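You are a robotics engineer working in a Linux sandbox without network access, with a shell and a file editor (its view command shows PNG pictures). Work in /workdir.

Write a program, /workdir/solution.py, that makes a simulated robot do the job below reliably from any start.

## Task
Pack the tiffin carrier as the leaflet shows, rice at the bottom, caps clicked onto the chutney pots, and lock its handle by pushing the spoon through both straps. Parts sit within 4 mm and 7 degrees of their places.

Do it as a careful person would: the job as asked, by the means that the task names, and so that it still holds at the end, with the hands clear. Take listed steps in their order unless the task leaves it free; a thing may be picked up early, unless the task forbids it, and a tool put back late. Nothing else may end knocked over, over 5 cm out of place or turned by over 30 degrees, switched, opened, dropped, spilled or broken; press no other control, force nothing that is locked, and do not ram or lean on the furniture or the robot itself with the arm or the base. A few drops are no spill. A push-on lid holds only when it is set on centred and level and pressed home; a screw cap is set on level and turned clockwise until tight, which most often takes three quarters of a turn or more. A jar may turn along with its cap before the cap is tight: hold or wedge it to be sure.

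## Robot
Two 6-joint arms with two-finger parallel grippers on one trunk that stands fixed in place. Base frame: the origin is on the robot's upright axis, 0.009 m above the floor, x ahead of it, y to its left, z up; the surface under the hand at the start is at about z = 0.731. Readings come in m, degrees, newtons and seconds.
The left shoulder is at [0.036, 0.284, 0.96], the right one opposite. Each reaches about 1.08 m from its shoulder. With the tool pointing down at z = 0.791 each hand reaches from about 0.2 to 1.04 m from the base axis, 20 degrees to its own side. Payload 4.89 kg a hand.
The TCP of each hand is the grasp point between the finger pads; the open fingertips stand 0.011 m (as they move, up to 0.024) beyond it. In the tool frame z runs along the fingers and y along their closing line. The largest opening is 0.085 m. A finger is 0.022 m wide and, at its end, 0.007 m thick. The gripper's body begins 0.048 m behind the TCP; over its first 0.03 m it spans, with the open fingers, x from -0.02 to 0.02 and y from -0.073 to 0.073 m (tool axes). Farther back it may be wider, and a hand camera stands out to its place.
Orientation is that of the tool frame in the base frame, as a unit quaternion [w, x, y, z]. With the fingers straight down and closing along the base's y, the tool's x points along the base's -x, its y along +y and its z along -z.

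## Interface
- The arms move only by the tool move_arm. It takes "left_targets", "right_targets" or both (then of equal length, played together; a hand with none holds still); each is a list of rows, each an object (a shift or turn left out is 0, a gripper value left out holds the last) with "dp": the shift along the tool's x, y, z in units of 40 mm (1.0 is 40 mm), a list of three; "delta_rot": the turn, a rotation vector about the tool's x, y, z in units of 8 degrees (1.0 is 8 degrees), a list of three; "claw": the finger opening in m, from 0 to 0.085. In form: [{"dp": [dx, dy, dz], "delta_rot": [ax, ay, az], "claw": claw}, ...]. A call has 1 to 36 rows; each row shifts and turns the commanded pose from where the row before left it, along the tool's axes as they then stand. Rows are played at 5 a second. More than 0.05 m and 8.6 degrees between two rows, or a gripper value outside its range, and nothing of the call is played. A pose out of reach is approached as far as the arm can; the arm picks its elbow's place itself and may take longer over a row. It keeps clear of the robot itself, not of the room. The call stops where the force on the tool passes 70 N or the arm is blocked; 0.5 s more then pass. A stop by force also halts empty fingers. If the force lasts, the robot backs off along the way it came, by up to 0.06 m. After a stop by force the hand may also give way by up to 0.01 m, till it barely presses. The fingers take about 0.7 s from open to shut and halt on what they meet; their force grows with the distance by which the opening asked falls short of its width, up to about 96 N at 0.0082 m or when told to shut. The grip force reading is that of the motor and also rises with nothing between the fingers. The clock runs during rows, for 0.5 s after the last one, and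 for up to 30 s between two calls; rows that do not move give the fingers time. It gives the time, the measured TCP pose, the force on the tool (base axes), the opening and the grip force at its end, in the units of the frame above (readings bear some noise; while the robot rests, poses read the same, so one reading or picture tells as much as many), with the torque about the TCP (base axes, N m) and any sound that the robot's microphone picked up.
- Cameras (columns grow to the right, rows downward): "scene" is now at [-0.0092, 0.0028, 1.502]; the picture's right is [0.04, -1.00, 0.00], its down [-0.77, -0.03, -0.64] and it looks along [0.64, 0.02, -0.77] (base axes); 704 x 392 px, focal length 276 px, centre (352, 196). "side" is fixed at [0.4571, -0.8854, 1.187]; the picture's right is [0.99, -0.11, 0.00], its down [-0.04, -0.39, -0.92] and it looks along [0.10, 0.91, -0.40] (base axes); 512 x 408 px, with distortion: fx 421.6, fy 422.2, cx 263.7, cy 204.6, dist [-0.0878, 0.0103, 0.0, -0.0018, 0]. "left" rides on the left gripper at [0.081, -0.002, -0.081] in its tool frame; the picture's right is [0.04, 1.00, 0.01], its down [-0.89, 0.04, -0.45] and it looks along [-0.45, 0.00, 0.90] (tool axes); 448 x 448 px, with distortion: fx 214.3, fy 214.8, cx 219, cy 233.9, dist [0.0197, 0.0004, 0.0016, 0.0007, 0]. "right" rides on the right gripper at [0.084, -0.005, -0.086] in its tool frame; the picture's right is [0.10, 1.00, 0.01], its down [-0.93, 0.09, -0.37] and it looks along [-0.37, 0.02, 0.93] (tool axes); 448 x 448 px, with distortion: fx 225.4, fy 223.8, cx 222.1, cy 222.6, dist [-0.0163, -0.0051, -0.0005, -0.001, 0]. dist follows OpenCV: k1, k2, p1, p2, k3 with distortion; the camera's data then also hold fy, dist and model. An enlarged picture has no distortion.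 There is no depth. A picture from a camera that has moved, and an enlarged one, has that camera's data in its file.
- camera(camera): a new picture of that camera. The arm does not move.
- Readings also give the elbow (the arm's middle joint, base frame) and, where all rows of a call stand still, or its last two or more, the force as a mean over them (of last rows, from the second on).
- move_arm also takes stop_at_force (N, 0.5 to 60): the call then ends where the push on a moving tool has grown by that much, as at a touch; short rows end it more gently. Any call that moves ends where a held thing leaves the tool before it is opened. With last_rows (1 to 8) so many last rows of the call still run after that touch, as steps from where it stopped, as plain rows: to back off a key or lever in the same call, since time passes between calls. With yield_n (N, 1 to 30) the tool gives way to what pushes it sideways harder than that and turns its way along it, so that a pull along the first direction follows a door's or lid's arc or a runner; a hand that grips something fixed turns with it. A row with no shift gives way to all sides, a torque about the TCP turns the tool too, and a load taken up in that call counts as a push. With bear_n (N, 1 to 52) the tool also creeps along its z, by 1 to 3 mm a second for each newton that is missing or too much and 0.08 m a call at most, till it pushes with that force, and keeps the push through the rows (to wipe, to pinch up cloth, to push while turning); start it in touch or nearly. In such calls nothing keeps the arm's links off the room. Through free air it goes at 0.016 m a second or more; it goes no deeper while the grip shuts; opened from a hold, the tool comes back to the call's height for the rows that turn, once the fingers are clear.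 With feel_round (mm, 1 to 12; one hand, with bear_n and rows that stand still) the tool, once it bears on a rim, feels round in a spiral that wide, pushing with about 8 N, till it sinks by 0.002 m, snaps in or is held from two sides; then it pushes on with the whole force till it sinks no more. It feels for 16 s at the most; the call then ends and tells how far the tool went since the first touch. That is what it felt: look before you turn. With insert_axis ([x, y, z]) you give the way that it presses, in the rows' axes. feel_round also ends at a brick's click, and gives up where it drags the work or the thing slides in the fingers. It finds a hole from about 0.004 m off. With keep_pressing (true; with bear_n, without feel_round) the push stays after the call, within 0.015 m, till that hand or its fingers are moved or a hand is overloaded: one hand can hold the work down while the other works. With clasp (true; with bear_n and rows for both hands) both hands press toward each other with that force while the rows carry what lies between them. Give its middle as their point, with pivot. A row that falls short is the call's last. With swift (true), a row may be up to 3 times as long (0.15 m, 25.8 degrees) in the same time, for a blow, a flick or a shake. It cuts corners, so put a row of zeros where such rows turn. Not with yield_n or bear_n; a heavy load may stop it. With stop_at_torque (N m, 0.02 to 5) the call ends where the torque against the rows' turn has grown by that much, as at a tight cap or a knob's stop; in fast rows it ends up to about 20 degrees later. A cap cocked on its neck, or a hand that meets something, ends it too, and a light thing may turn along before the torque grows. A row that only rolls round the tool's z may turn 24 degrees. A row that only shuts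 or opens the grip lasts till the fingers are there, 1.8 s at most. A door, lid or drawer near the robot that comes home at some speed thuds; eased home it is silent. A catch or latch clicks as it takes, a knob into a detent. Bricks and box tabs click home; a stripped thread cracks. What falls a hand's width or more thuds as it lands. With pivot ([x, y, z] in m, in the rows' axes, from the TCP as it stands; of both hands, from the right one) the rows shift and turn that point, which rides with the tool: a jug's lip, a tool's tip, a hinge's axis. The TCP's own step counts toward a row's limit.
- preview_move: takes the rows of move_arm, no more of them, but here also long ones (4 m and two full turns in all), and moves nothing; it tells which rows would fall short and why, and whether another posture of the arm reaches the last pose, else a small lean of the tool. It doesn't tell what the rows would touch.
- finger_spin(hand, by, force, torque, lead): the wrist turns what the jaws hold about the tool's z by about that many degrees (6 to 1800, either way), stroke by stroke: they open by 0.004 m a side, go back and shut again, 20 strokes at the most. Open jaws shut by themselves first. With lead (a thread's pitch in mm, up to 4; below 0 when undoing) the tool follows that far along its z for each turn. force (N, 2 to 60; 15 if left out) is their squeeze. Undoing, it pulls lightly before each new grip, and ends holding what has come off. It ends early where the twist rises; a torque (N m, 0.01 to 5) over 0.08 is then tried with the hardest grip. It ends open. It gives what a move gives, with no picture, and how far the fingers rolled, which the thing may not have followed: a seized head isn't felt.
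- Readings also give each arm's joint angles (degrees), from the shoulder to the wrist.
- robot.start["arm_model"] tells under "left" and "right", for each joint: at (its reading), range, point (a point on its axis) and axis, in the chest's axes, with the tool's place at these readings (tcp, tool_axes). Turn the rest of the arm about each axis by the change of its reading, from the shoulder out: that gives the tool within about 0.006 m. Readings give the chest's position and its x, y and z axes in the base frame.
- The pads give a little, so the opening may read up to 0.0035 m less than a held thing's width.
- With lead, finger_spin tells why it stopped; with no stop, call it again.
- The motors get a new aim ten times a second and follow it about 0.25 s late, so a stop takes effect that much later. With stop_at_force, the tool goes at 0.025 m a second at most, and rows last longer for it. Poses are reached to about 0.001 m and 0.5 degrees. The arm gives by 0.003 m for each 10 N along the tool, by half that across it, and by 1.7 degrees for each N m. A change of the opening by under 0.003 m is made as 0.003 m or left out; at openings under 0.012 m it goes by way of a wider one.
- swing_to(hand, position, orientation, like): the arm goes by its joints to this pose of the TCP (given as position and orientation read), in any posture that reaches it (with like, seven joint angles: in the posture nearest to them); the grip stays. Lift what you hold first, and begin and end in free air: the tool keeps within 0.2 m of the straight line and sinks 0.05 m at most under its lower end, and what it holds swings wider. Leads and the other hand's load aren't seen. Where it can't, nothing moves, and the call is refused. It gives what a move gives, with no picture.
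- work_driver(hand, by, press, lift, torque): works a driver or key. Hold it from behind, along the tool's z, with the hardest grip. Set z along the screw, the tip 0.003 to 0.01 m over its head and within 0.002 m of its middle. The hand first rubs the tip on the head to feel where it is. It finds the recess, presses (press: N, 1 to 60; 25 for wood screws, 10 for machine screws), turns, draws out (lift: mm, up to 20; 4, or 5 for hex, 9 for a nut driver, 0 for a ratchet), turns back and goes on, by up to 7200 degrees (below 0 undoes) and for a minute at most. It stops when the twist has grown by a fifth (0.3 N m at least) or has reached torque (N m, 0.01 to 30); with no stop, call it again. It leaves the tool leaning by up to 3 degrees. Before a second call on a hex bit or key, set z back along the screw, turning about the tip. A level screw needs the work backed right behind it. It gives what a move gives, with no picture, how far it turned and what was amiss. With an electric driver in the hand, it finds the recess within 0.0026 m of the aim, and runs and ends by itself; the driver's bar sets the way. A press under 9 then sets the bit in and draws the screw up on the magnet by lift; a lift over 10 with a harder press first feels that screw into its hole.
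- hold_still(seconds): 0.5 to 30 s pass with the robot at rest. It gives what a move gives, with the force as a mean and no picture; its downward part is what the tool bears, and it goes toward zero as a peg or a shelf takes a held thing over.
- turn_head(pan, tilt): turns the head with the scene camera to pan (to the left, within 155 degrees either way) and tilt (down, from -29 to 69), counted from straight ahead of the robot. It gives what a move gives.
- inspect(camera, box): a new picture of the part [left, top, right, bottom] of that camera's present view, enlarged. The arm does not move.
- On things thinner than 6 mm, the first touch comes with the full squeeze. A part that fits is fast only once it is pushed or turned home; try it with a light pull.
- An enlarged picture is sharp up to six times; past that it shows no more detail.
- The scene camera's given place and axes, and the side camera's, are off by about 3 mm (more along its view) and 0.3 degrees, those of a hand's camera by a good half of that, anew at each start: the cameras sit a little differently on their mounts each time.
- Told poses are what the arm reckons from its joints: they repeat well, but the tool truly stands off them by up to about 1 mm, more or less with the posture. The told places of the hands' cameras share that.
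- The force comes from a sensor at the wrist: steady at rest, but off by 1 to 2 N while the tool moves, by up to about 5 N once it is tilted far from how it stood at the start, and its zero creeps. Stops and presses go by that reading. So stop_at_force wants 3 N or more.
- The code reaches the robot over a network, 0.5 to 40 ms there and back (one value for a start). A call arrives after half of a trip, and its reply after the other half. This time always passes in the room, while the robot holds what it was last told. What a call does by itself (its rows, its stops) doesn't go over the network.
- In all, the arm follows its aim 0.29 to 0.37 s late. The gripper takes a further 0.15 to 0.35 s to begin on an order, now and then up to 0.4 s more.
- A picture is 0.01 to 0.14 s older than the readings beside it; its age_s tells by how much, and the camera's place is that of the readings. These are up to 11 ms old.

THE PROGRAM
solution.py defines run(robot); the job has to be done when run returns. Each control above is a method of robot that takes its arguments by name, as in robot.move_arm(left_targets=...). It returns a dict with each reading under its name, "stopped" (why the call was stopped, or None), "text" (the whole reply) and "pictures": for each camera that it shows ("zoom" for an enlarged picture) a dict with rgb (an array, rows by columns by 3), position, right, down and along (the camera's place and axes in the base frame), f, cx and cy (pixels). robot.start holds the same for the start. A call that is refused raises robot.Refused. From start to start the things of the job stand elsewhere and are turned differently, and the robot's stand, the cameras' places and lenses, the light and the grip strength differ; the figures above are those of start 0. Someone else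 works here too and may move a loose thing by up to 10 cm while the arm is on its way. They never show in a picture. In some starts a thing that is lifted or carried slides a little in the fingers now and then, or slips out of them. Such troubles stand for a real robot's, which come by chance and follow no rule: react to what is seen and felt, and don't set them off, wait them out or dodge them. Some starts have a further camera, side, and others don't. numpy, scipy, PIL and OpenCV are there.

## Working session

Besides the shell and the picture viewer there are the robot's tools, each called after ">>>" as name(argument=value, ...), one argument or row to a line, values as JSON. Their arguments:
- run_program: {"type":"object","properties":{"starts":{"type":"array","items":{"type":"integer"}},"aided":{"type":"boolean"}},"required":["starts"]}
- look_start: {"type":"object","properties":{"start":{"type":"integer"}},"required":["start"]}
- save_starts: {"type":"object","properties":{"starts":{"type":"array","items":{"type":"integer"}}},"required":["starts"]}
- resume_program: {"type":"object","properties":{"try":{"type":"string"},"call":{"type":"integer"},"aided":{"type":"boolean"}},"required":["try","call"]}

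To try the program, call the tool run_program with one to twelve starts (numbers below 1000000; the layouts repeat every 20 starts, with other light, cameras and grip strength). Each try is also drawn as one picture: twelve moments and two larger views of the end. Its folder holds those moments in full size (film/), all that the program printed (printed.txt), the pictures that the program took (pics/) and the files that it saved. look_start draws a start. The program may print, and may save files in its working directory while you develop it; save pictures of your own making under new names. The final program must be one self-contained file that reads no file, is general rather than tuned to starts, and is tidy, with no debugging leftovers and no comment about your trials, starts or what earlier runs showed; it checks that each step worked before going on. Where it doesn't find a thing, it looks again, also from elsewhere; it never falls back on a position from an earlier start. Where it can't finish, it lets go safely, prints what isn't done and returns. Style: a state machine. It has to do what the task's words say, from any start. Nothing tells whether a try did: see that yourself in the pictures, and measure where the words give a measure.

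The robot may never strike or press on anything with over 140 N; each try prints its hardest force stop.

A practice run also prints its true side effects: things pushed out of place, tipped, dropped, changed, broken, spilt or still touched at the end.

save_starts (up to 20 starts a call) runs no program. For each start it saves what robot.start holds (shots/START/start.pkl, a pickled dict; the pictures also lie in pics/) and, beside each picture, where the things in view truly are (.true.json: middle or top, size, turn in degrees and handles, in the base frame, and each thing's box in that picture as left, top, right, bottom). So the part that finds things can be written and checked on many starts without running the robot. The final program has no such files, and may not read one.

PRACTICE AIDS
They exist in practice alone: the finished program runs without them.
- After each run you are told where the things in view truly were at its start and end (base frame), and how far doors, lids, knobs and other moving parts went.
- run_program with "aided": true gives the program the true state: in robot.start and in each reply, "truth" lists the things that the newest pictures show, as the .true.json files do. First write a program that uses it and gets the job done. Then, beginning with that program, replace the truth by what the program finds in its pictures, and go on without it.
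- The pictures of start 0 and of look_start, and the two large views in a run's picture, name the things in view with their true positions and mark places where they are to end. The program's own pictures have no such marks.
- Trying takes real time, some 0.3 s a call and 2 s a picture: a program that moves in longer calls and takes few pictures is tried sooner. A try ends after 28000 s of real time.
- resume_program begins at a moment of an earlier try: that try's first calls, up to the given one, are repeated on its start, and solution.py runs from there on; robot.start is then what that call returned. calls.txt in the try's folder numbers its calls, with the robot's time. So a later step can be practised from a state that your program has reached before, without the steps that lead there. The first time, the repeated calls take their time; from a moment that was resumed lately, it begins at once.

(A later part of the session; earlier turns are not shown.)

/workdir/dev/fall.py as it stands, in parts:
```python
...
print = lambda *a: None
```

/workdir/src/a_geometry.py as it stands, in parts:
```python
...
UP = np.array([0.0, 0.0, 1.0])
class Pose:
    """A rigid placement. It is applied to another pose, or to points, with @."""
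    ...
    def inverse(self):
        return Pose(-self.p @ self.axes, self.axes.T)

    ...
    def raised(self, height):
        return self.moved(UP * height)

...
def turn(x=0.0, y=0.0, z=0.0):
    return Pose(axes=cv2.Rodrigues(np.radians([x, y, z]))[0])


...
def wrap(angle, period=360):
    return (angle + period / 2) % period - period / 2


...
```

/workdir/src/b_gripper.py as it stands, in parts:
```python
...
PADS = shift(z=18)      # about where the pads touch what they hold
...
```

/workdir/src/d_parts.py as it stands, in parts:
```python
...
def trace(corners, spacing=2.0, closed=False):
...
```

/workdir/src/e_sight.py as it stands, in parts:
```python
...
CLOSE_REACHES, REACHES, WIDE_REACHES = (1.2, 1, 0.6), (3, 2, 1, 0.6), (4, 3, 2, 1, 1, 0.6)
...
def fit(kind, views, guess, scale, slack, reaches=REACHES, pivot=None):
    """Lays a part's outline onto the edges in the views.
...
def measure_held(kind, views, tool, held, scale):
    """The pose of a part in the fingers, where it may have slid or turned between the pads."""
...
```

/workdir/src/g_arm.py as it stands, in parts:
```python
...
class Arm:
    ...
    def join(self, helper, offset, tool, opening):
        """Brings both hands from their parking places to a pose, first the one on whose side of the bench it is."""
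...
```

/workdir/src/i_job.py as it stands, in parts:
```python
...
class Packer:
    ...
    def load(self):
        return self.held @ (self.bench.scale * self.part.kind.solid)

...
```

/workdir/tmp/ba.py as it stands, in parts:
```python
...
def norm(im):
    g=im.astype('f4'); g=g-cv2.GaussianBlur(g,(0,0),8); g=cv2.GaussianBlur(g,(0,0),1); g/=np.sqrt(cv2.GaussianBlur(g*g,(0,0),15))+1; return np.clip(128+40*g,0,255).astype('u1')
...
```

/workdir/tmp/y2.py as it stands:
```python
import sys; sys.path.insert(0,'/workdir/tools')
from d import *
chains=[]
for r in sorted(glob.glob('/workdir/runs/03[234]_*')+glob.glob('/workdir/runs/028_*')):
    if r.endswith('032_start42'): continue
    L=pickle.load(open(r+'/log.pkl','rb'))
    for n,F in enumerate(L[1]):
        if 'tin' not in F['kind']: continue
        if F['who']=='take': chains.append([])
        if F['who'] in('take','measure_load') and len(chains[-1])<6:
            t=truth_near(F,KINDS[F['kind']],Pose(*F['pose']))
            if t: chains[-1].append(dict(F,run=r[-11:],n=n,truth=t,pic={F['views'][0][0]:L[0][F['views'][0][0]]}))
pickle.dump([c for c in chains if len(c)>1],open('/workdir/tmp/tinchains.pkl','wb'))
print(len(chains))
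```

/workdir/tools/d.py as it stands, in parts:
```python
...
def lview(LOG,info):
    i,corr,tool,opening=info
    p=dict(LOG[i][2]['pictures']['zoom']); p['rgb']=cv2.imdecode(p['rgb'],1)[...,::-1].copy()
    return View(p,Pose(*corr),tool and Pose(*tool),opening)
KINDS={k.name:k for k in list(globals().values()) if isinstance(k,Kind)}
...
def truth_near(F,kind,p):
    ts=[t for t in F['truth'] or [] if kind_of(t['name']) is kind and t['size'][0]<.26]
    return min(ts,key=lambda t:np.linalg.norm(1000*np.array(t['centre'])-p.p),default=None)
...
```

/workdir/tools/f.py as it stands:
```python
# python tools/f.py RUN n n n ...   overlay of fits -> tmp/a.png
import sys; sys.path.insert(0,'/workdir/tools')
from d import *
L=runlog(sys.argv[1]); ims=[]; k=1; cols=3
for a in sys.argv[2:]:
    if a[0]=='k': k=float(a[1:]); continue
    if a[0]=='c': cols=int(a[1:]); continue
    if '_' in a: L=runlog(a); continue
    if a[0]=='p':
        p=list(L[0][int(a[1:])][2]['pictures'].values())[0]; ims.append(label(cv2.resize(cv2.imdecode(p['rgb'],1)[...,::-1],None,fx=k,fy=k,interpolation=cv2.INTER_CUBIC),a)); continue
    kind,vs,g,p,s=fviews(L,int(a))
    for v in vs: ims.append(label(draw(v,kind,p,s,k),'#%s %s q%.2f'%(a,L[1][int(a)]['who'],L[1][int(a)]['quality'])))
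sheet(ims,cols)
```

```bash
cd /workdir && f(){ awk -v a=$2 -v b=$3 '$1>=a && $1<=b' runs/$1/trace.txt | sed "s/  */ /g; s/{'stop_at_force': \(.\)}/s\1/" | cut -c1-170; }; f 035_start108 180 190; echo; f 035_start109 141 150; echo; f 035_start107 109 113; f 035_start107 129 186 | awk 'NR%8<2'
```

```text
 181 #42 take pot q 0.99 [ 624.9 -204.8 756.3] d [-0.3 -0.2 0.4] yaw 0.0 tilt 0.0 | err [-0.1 -0.8 -0.2] yaw - tilt* 0
 183 r s4 [ 625.2 -205. 792. ] F [-0.1, 0.1, 0.2] w 54.0 g 0.1 
 184 r claw 45.0 [ 625.2 -205. 792. ] F [0.1, 0.1, 0.3] w 44.8 g 0.1 
 185 r claw 41.5 [ 625.2 -205. 792. ] F [-0.2, 0.1, 0.4] w 43.3 g 17.2 
 186 r s5 [ 625.1 -205.2 835.8] F [-0.3, 0.0, 0.5] w 41.4 g 0.0 stopped in row 10 (right hand): the held thing left the tool; the commanded pose is now the measured one 
 186 !! TROUBLE it slipped
 186 RECOVER pot 1 
 187 #43 measure_load pot q 0.14 [ 624.7 -205. 800.1] d [-0.2 -0.1 -0. ] yaw 0.2 tilt 0.3 | err [-0.2 -1.1 43.6] yaw - tilt* 0
 188 r [ 625.2 -205.2 835.9] F [-0.4, -0.1, 0.6] w 41.4 g 0.1 
 189 r [ 625.2 -205.2 835.9] F [-0.2, -0.1, 0.5] w 41.4 g 0.0 
 190 r [ 625.2 -205.2 835.9] F [-0.4, -0.1, 0.3] w 41.4 g 0.1 

 141 #28 remeasure green tin q 0.82 [830.6 159.3 751.9] d [-0.2 0.2 0.2] yaw 7.4 tilt 0.0 | err [-0.4 -0.7 0.9] yaw -0.6 tilt* 0
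 141 #29 look green tin q 0.82 [830.6 159.3 751.9] d [2.7 0.2 0.2] yaw 7.4 tilt 0.0 | err [-0.4 -0.7 0.9] yaw -0.6 tilt* 0
 141 #30 remeasure idli q 0.91 [798.7 280.7 752.2] d [-0.3 0.9 -1.5] yaw 0.0 tilt 0.0 | err [ 0.7 -0.3 1.7] yaw - tilt* 0
 141 #31 look idli q 0.91 [798.7 280.7 752.2] d [1.4 0.1 0.5] yaw 0.0 tilt 0.0 | err [ 0.7 -0.3 1.7] yaw - tilt* 0
 141 PLAN green tin 
 141 cost 0.20 [795.5 214.6 808.3] yaw -148 pitch -0.0 roll 0.0 way [ 0. 0. 45.] cpu 0.2
 141 TAKE green tin left
 144 #32 take green tin q 0.90 [830.2 159.4 751.9] d [-0.4 0.1 0.1] yaw 7.2 tilt 0.0 | err [-0.8 -0.6 0.9] yaw -0.8 tilt* 0
 146 l s4 [795.3 214.8 808.1] F [-0.5, 0.2, -0.2] w 14.0 g 0.0 
 147 l claw 0.0 [795.3 214.9 808.1] F [-0.7, 0.7, 0.4] w 2.8 g 46.2 
 148 l s9 [795.2 214.3 853. ] F [-0.1, -0.2, -4.2] w 2.8 g 45.9 
 149 #33 measure_load green tin q 0.34 [829.2 158.4 796.4] d [-0.7 -0.5 -0.3] yaw 6.5 tilt 0.1 | err [-0.8 -0.6 1.4] yaw -0.5 tilt* 1
 149 !! TROUBLE it has shifted in the fingers
 149 RECOVER green tin 
 150 #34 measure_load green tin q 0.35 [829.3 158.4 796.4] d [-0.6 -0.5 -0.2] yaw 6.5 tilt 0.1 | err [-0.8 -0.6 1.4] yaw -0.5 tilt* 1

 109 l [ 472. -245.6 838.3] F [-0.7, 0.2, 0.5] w 14.1 g 0.0 
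 109 r [ 603.6 -245.4 835.3] F [0.2, -0.3, -0.4] w 14.1 g 0.1 
 110 l s4 [ 472.1 -245.5 806.9] F [-0.1, 0.1, 0.5] w 14.1 g 0.0 
 110 r s4 [ 603.4 -245.3 804.2] F [0.0, -0.2, -0.5] w 14.1 g 0.0 
 111 l claw 0.0 [ 472.5 -244.6 806.6] F [0.0, 3.2, 1.2] w 4.1 g 66.1 
 111 r claw 0.0 [ 602.9 -246.3 804.4] F [-1.6, -3.9, 0.6] w 3.7 g 66.0 
 112 l s9 [ 472.3 -244.4 849.8] F [2.1, 2.9, -1.8] w 4.1 g 66.5 
 112 r s9 [ 602.5 -246.5 848.5] F [-3.0, -3.6, -1.2] w 3.3 g 64.9 
 113 #21 measure_load quartered tin q 0.82 [ 536.9 -251.3 791.7] d [-0.7 -2. 0.4] yaw -90.8 tilt 0.7 | err [-0.8 -0.2 0.7] yaw 0.2 tilt* 1
 129 l s4 [614. -28.3 936.7] F [1.1, 3.9, -0.9] w 4.1 g 65.8 TOUCH 
 132 r s4 [744.4 -17.2 858.3] F [-2.6, -3.4, -0.1] w 3.3 g 66.0 TOUCH 
 133 l [613.1 -27.5 858.7] F [4.1, 5.7, -2.1] w 4.1 g 66.2 
 137 l s4 [613. -25.5 856.2] F [2.9, 3.1, 0.4] w 4.1 g 66.3 TOUCH 
 137 r s4 [743.7 -16.1 857.9] F [-2.5, -3.7, -0.6] w 3.3 g 65.4 TOUCH 
 141 r s4 [743.2 -16.7 858.2] F [-2.0, -3.6, -0.2] w 3.3 g 66.2 TOUCH 
 142 l s4 [612.6 -27.1 856.4] F [3.4, 3.3, 0.4] w 4.1 g 66.0 TOUCH 
 146 l s4 [613.7 -28.4 856.6] F [2.3, 4.0, 0.4] w 4.1 g 66.1 TOUCH 
 146 r s4 [744.2 -17.9 858.6] F [-2.6, -3.6, -0.1] w 3.3 g 65.4 TOUCH 
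 150 r [744.8 -17.1 860.3] F [-7.2, -6.4, -0.5] w 3.7 g 66.1 
 151 l s4 [614.6 -27. 856.3] F [3.7, 3.4, -0.4] w 4.1 g 65.9 TOUCH 
 155 l [613.8 -24.3 858.4] F [6.4, 5.0, -3.2] w 4.1 g 65.9 
 155 r [744.4 -14.1 860.6] F [-7.0, -6.0, -0.2] w 3.7 g 65.9 
 159 #31 measure_load quartered tin q 0.75 [680.8 -25.1 802.2] d [-0.2 -0.3 0.1] yaw -85.4 tilt 0.7 | err [-0.5 0. 0.2] yaw 0.6 tilt* 3
 160 l [611.9 -24.5 859.3] F [8.7, 3.9, -1.8] w 4.1 g 66.1 
 163 r [742.2 -15.8 860.8] F [-7.1, -4.9, -0.5] w 3.3 g 65.9 
 164 #32 measure_load quartered tin q 0.75 [678.5 -26.1 802.6] d [0.1 0.2 0.2] yaw -85.7 tilt 0.5 | err [ 0.3 -0.1 0.6] yaw 0.3 tilt* 2
 168 l [611.5 -26.4 859.6] F [4.7, 3.4, -1.9] w 4.1 g 65.9 
 168 r [742.2 -17.7 861.2] F [-4.3, -3.7, -1.7] w 3.3 g 65.4 
 172 r s4 [742.6 -19.5 858. ] F [-0.6, -1.0, -0.5] w 3.3 g 65.6 TOUCH 
 173 l [612.1 -29.1 858.5] F [3.1, 5.7, -2.2] w 4.1 g 65.4 
 177 l s4 [613.7 -30.2 856.2] F [2.4, 3.1, 1.8] w 4.1 g 65.9 TOUCH 
 177 r s4 [744. -19.9 858.3] F [-2.1, -1.6, 0.0] w 3.3 g 65.3 TOUCH 
 181 r s4 [745.7 -19.3 857.1] F [-3.7, -2.2, -0.3] w 3.3 g 65.9 TOUCH 
 182 l claw 13.7 [615.1 -29.6 856.4] F [-0.4, 0.6, 1.1] w 14.1 g 0.0 
```

```bash
cd /workdir && cat > tools/c.sh <<'E'
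#!/bin/bash
# tools/c.sh RUN a b : compact trace
awk -v a=$2 -v b=$3 '$1>=a && $1<=b' /workdir/runs/$1/trace.txt | sed "s/  */ /g; s/{'stop_at_force': \(.\)}/s\1/; s/yaw 0.0 //; s/yaw - //; s/tilt 0.0 //" | grep -v -E "${4:-NOTHING}" | cut -c1-150
E
chmod +x tools/c.sh; tools/c.sh 027_start2 66 68; tools/c.sh 027_start2 116 120;  cat > tmp/y6.py <<'E'
import sys; sys.path.insert(0,'/workdir/tools')
from d import *
for r in sorted(glob.glob('/workdir/runs/03[2345]_*')):
    L=pickle.load(open(r+'/log.pkl','rb')); out=[]; S=sorted(L[2])
    T=open(r+'/trace.txt').read().split('\n')
    for j,l in enumerate(T):
        if ' PLACE ' in l and 'tin' in l:
            a=int(l.split()[0]); b=next(int(m.split()[0]) for m in T[j+1:] if m.split()[1] in('CHECK','RECOVER'))
            F=next(F for F in L[1] if F['views'][0][0]>a); t=truth_near(F,KINDS[F['kind']],Pose(*F['pose']))
            q=L[0][a+2]; two=sum('targets' in k for k in q[1]); g=max(q[2]['left_grip_force'],q[2]['right_grip_force'])
            out.append('%s%d n%d q%.2f t%s'%(F['kind'][0],two,b-a,F['quality'],t and t['tilt']))
    print(r[14:17],r.split('start')[1],'g%.0f'%g,' | '.join(out))
E
python tmp/y6.py
```

```text
 66 l claw 0.0 [434.3 162.1 804.4] F [2.5, -1.1, 0.9] w 3.5 g 87.7 
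 67 l s9 [433.9 161.8 849.5] F [0.0, -0.4, -0.8] w 0.0 g 68.3 stopped in row 11 (left hand): the held thing left the tool; the commanded pose is now t
 67 !! TROUBLE the left arm was stopped on its way
 67 RECOVER rice tin 
 68 #6 measure_load rice tin q 0.20 [496.1 153.1 791.5] d [ 0.4 -0.1 0.2] yaw 87.3 tilt 0.4 | err [ 6. -1. 46.5] yaw 5.3 tilt* 0
 116 r claw 0.0 [ 419.6 -205.7 798.5] F [0.3, -0.8, 0.1] w 3.5 g 86.5 
 117 r s9 [ 420. -205.8 844.3] F [-0.3, -0.4, -3.3] w 3.5 g 87.1 
 118 #19 measure_load quartered tin q 0.72 [ 474.9 -232.5 788.7] d [-0.9 0.6 -1. ] yaw 64.0 tilt 0.8 | err [ 0.2 -0.6 -2.3] tilt* 0
 119 r [ 419.9 -205.7 936.4] F [0.3, 0.1, -0.3] w 0.0 g 72.9 stopped in row 5 (right hand): the held thing left the tool; the commanded pose is now th
 119 !! TROUBLE the right arm did not get where it was sent
 119 RECOVER quartered tin 
 120 #20 measure_load quartered tin q 0.31 [ 474.8 -231.3 874.8] d [-0.4 1.2 -6.4] yaw 65.6 tilt 1.7 | err [ 6.5 -1.2 129.8] yaw 1.6 tilt* 0
032 40 g86 r1 n12 q0.85 t0 | q1 n11 q0.70 t1 | g1 n10 q0.78 t0
032 41 g93 r1 n12 q0.85 t0 | q1 n11 q0.84 t1 | g1 n10 q0.84 t0
032 42 g93 
032 45 g17 r1 n12 q0.84 t0 | q1 n11 q0.82 t1 | g1 n10 q0.87 t1
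032 46 g24 r1 n12 q0.83 t0 | q1 n11 q0.79 t1 | g1 n10 q0.82 t2
032 47 g81 r1 n12 q0.81 t1 | q1 n11 q0.76 t1 | g1 n10 q0.78 t1
032 48 g76 r1 n12 q0.88 t1 | q1 n11 q0.78 t0 | g1 n10 q0.84 t2
032 49 g27 r1 n12 q0.83 t1 | q1 n11 q0.77 t2 | g1 n10 q0.77 t1
032 62 g38 r1 n12 q0.73 t0 | q1 n11 q0.75 t0 | g1 n4 q0.68 t6 | g1 n10 q0.81 t2
032 63 g50 r1 n12 q0.85 t1 | q1 n11 q0.72 t0 | g1 n10 q0.82 t1
032 64 g31 r1 n12 q0.87 t0 | q1 n11 q0.82 t2 | g1 n10 q0.90 t0
032 69 g93 r1 n12 q0.84 t0 | q1 n11 q0.72 t2 | g1 n10 q0.84 t0
033 27 g41 r2 n14 q0.80 t0 | q2 n13 q0.57 t1 | g2 n23 q0.80 t1
033 29 g28 r2 n15 q0.85 t1 | q2 n13 q0.68 t1 | g2 n12 q0.63 t2
033 42 g26 r2 n17 q0.69 t0 | q2 n13 q0.50 t1 | g2 n12 q0.79 t1
033 46 g24 r2 n14 q0.68 t0 | q2 n13 q0.77 t1 | g2 n12 q0.75 t2
034 60 g37 r2 n14 q0.74 t2 | q2 n13 q0.80 t2 | g2 n12 q0.57 t1
034 61 g79 r2 n14 q0.55 t1 | q2 n15 q0.63 t1 | g2 n13 q0.52 t2
034 65 g65 r2 n14 q0.74 t0 | q2 n16 q0.84 t2 | g2 n15 q0.78 t0
034 66 g47 r2 n15 q0.66 t2 | q2 n18 q0.53 t1 | g2 n18 q0.86 t1
034 67 g43 r2 n14 q0.76 t0 | q2 n13 q0.75 t1 | g2 n12 q0.86 t1
034 68 g88 r2 n14 q0.78 t0 | q2 n13 q0.86 t2 | g2 n12 q0.78 t2
034 80 g48 r2 n14 q0.81 t1 | q2 n13 q0.77 t1 | g2 n68 q0.52 t1 | g2 n68 q0.53 t1 | g2 n13 q0.54 t0
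034 82 g59 r2 n14 q0.77 t0 | q2 n14 q0.80 t2 | g2 n17 q0.75 t1
034 83 g17 r2 n14 q0.75 t1 | q1 n11 q0.70 t0 | g2 n12 q0.74 t1
034 84 g52 r2 n14 q0.83 t0 | q2 n13 q0.43 t0 | g2 n19 q0.49 t1
034 86 g38 r2 n14 q0.75 t1 | q2 n13 q0.70 t2 | g2 n12 q0.85 t1
034 89 g31 r2 n23 q0.78 t1 | q1 n11 q0.75 t2 | g1 n10 q0.73 t0
035 100 g34 r2 n14 q0.76 t1 | q2 n13 q0.84 t1 | g2 n12 q0.72 t1
035 101 g46 r2 n14 q0.72 t0 | q2 n13 q0.67 t1 | g2 n12 q0.70 t0
035 102 g24 r2 n14 q0.83 t0 | q2 n13 q0.78 t0 | g2 n12 q0.81 t1
035 103 g82 r2 n14 q0.82 t1 | q1 n11 q0.75 t1 | g2 n16 q0.75 t2
035 104 g76 r2 n14 q0.81 t1 | q2 n20 q0.80 t1 | g2 n35 q0.72 t1
035 105 g93 r2 n18 q0.71 t1 | q2 n13 q0.77 t1 | g2 n12 q0.82 t1
035 106 g77 r2 n14 q0.80 t1 | q2 n34 q0.80 t4 | g2 n14 q0.82 t3
035 107 g66 r2 n14 q0.80 t1 | q2 n68 q0.79 t2 | q2 n70 q0.77 t2 | q2 n48 q0.78 t2 | g2 n17 q0.82 t1
035 108 g40 r2 n14 q0.84 t0 | q2 n13 q0.79 t2 | g2 n12 q0.81 t2
035 109 g48 r2 n20 q0.69 t1 | q1 n11 q0.78 t1 | g2 n12 q0.84 t1
```

```bash
cd /workdir && sed -i "s/03\[234\]_\*/03[2345]_*/; s/dict(F,run=r\[-11:\]/dict(F,two=sum('targets' in k for k in L[0][F['views'][0][0]-1][1]),run=r[14:]/; s/len(chains\[-1\])<6/len(chains[-1])<4/" tmp/y2.py && python tmp/y2.py; cat > tmp/y3.py <<'E'
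import sys; sys.path.insert(0,'/workdir/tools')
from d import *
C=pickle.load(open('/workdir/tmp/tinchains.pkl','rb'))
def evalv(name,f,two):
    E=[];bad=[];Q=[]
    for c in C:
        held=None
        if c[1]['two']!=two: continue
        for F in c[1:]:
            K=KINDS[F['kind']]; tool=Pose(*F['views'][0][2]); v=lview(F['pic'],F['views'][0]); t=F['truth']
            if not held: h0=held=tool.inverse()@Pose(*F['guess'])
            r=f(K,v,tool,held,F['scale'])
            if r.quality>0.58: held=tool.inverse()@r.pose
            e=wrap((tool@held).yaw-t['yaw'],180); Q.append(r.quality)
            if abs(e)>2 or r.quality<.5: bad.append('%s#%d %s %.0f q%.2f'%(F['run'][1:3]+'_'+F['run'][9:],F['n'],F['kind'][0],e,r.quality))
        d=(tool@held@(0,0,500*t['size'][2])-1000*np.array(t['centre']))@tool.axes
        E.append([e,(h0.inverse()@held).tilt,*d])
    E=np.array(E); print(name,len(E),'rms yaw,tilt,xyz',np.sqrt((E**2).mean(0)),'max',np.abs(E).max(0),'q',np.percentile(Q,[0,5,50]),bad,flush=True)
def variant(slack,doubt=.03,lod=True,centre=True):
    def f(kind,v,tool,held,scale):
        fits,merits=[],[]
        for pose,reaches in [(held,CLOSE_REACHES),(held,WIDE_REACHES)]+[(held@turn(z=y),WIDE_REACHES) for y in (3,-3,6,-6,9,-9)]:
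            start=tool@pose
            found=fit(kind.light_or_dark if lod else kind,[v],start,scale,slack,reaches,Pose(start@(UP*47),tool.axes))
            fits.append(found); merits.append(found.quality-doubt*(np.linalg.norm(found.pose.p-start.p)/4+(pose is not held)))
        return fits[np.argmax(merits)]
    return f
if __name__=='__main__':
  if sys.argv[1]=='a':
    evalv('now 2',lambda K,v,t,h,s:measure_held(K,[v],t,h,s),2)
    evalv('now 1',lambda K,v,t,h,s:measure_held(K,[v],t,h,s),1)
  else:
    evalv('level',variant((1,1,1,0,0,2)),2)
    evalv('level y.1',variant((1,.1,1,0,0,2)),2)
    evalv('level signed',variant((1,1,1,0,0,2),lod=False),2)
    evalv('tilt.2',variant((1,1,1,.1,.1,2)),2)
E
(python tmp/y3.py a > tmp/ya.txt &  python tmp/y3.py b; wait; cat tmp/ya.txt)
```

```text
155
level 78 rms yaw,tilt,xyz [1.43 0.   0.59 0.69 0.88] max [10.68  0.02  1.58  2.51  2.99] q [0.49 0.65 0.76] ['33_27#21 q 2 q0.56', '33_27#25 q -5 q0.61', '33_29#36 g 3 q0.62', '33_42#23 q 2 q0.49', '33_42#24 q 11 q0.60', '33_42#27 q 11 q0.55']
level y.1 78 rms yaw,tilt,xyz [0.79 0.   0.59 0.47 0.89] max [5.07 0.02 1.56 1.06 2.49] q [0.49 0.64 0.76] ['33_27#21 q 2 q0.57', '33_27#22 q 3 q0.57', '33_27#25 q -5 q0.59', '33_29#36 g 3 q0.61', '33_42#23 q 2 q0.49', '35_106#26 q 5 q0.54']
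level signed 78 rms yaw,tilt,xyz [1.31 0.   0.7  0.72 0.99] max [9.63 0.02 1.62 2.43 3.83] q [0.35 0.49 0.72] ['33_27#25 q -3 q0.62', '33_42#23 q 2 q0.48', '34_60#89 g -1 q0.48', '34_60#92 g -0 q0.49', '34_61#102 g -1 q0.44', '34_61#105 g -1 q0.49', '34_66#26 q 1 q0.49', '34_84#24 q -2 q0.45', '34_84#27 q -1 q0.42', '34_84#98 g -1 q0.47', '35_100#35 g -3 q0.66', '35_100#38 g -3 q0.60', '35_101#25 q 0 q0.43', '35_104#38 g -2 q0.40', '35_104#41 g -1 q0.36', '35_106#26 q 5 q0.35', '35_107#25 q 10 q0.63']
tilt.2 78 rms yaw,tilt,xyz [1.31 0.02 0.6  0.71 0.89] max [10.69  0.06  1.58  2.52  2.98] q [0.49 0.66 0.76] ['33_27#21 q 2 q0.56', '33_29#36 g 3 q0.62', '33_42#23 q 2 q0.49', '33_42#24 q 11 q0.60', '33_42#27 q 11 q0.54']
now 2 78 rms yaw,tilt,xyz [0.47 0.84 0.51 0.49 0.89] max [2.23 1.95 1.18 1.16 2.22] q [0.51 0.67 0.78] ['33_29#36 g 4 q0.61', '33_29#40 g 2 q0.64']
now 1 75 rms yaw,tilt,xyz [0.45 0.88 0.56 0.56 1.47] max [1.02 2.53 2.03 3.02 8.96] q [0.34 0.71 0.81] ['35_109#33 g 0 q0.34', '35_109#34 g 0 q0.35']
```

```bash
cd /workdir && cat > tmp/y7.py <<'E'
import sys; sys.path.insert(0,'/workdir/tmp')
from y3 import *
def variant(slack,doubt=.03):
    def f(kind,v,tool,held,scale):
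        fits,merits=[],[]
        slid = [held.raised(z) @ turn(z=yaw) for z, yaw in product((0, 5), (0, 3, -3, 6, -6, 9, -9))][1:]
        for pose,reaches in [(held,CLOSE_REACHES),(held,WIDE_REACHES)]+[(s,WIDE_REACHES) for s in slid]:
            start=tool@pose
            found=fit(kind.light_or_dark,[v],start,scale,slack,reaches,tool@PADS)
            fits.append(found); merits.append(found.quality-doubt*(np.linalg.norm(found.pose.p-start.p)/4+(pose is not held)))
        return fits[np.argmax(merits)]
    return f
for a in sys.argv[1:]:
    n,*s=eval(a); evalv(a,variant(s),n)
E
(python tmp/y7.py 2,1,.1,2,0,1.5,2  2,1,.5,2,0,1.5,2 > tmp/ya.txt &  python tmp/y7.py 2,1,.5,2,1.5,1.5,2 2,1,.3,2,.3,1.5,2; wait; cat tmp/ya.txt); python tools/f.py 035_start109 33 035_start107 21 25 035_start106 26 c2
```

```text
2,1,.5,2,1.5,1.5,2 78 rms yaw,tilt,xyz [0.44 0.79 0.5  0.49 0.88] max [1.1  1.68 1.19 1.26 2.42] q [0.52 0.67 0.78] ['33_29#36 g 4 q0.61']
2,1,.3,2,.3,1.5,2 78 rms yaw,tilt,xyz [0.45 0.49 0.5  0.46 0.88] max [2.03 1.53 1.17 1.03 2.59] q [0.51 0.66 0.77] ['33_29#36 g 4 q0.62', '35_107#25 q 2 q0.72']
2,1,.1,2,0,1.5,2 78 rms yaw,tilt,xyz [0.46 0.51 0.5  0.47 0.87] max [2.17 1.57 1.17 1.05 2.63] q [0.51 0.66 0.77] ['33_29#36 g 4 q0.61', '35_107#25 q 2 q0.72']
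2,1,.5,2,0,1.5,2 78 rms yaw,tilt,xyz [0.47 0.49 0.5  0.5  0.87] max [2.17 1.56 1.19 1.18 2.8 ] q [0.51 0.67 0.77] ['33_29#36 g 4 q0.62', '35_107#25 q 2 q0.72']
```

View /workdir/tmp/a.png

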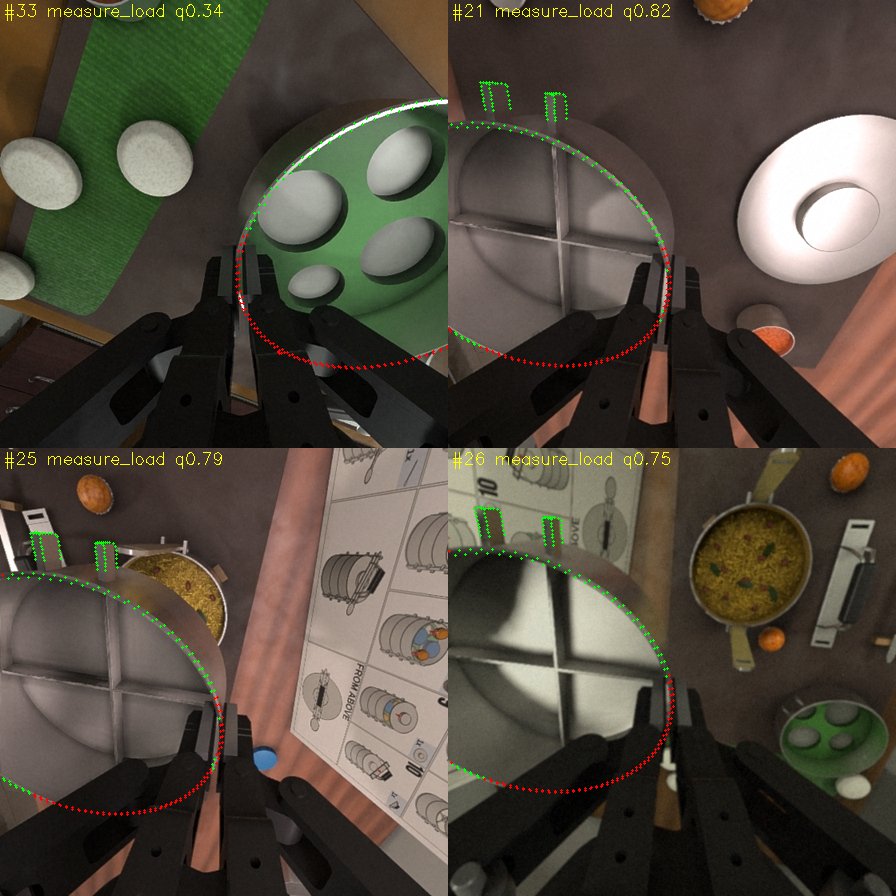

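```bash
cd /workdir && wc -l src/*.py dev/*.py tools/*
```

```text
    99 src/a_geometry.py
    46 src/b_gripper.py
    60 src/c_view.py
   235 src/d_parts.py
   268 src/e_sight.py
   112 src/f_bench.py
   240 src/g_arm.py
   234 src/h_plan.py
   554 src/i_job.py
    44 dev/collect.py
    39 dev/fall.py
   150 dev/log.py
     5 tools/build.sh
     3 tools/c.sh
    84 tools/d.py
    14 tools/ed.py
    36 tools/ef.py
    13 tools/f.py
    14 tools/k.py
    10 tools/l.py
     9 tools/mont.py
    16 tools/q.py
    12 tools/resume.sh
    23 tools/s.py
    12 tools/sheet.py
    15 tools/shorts.py
    15 tools/slides.py
    14 tools/slips.py
    11 tools/sp.py
    15 tools/t.py
    13 tools/tab.py
    44 tools/v.py
  2459 total
```

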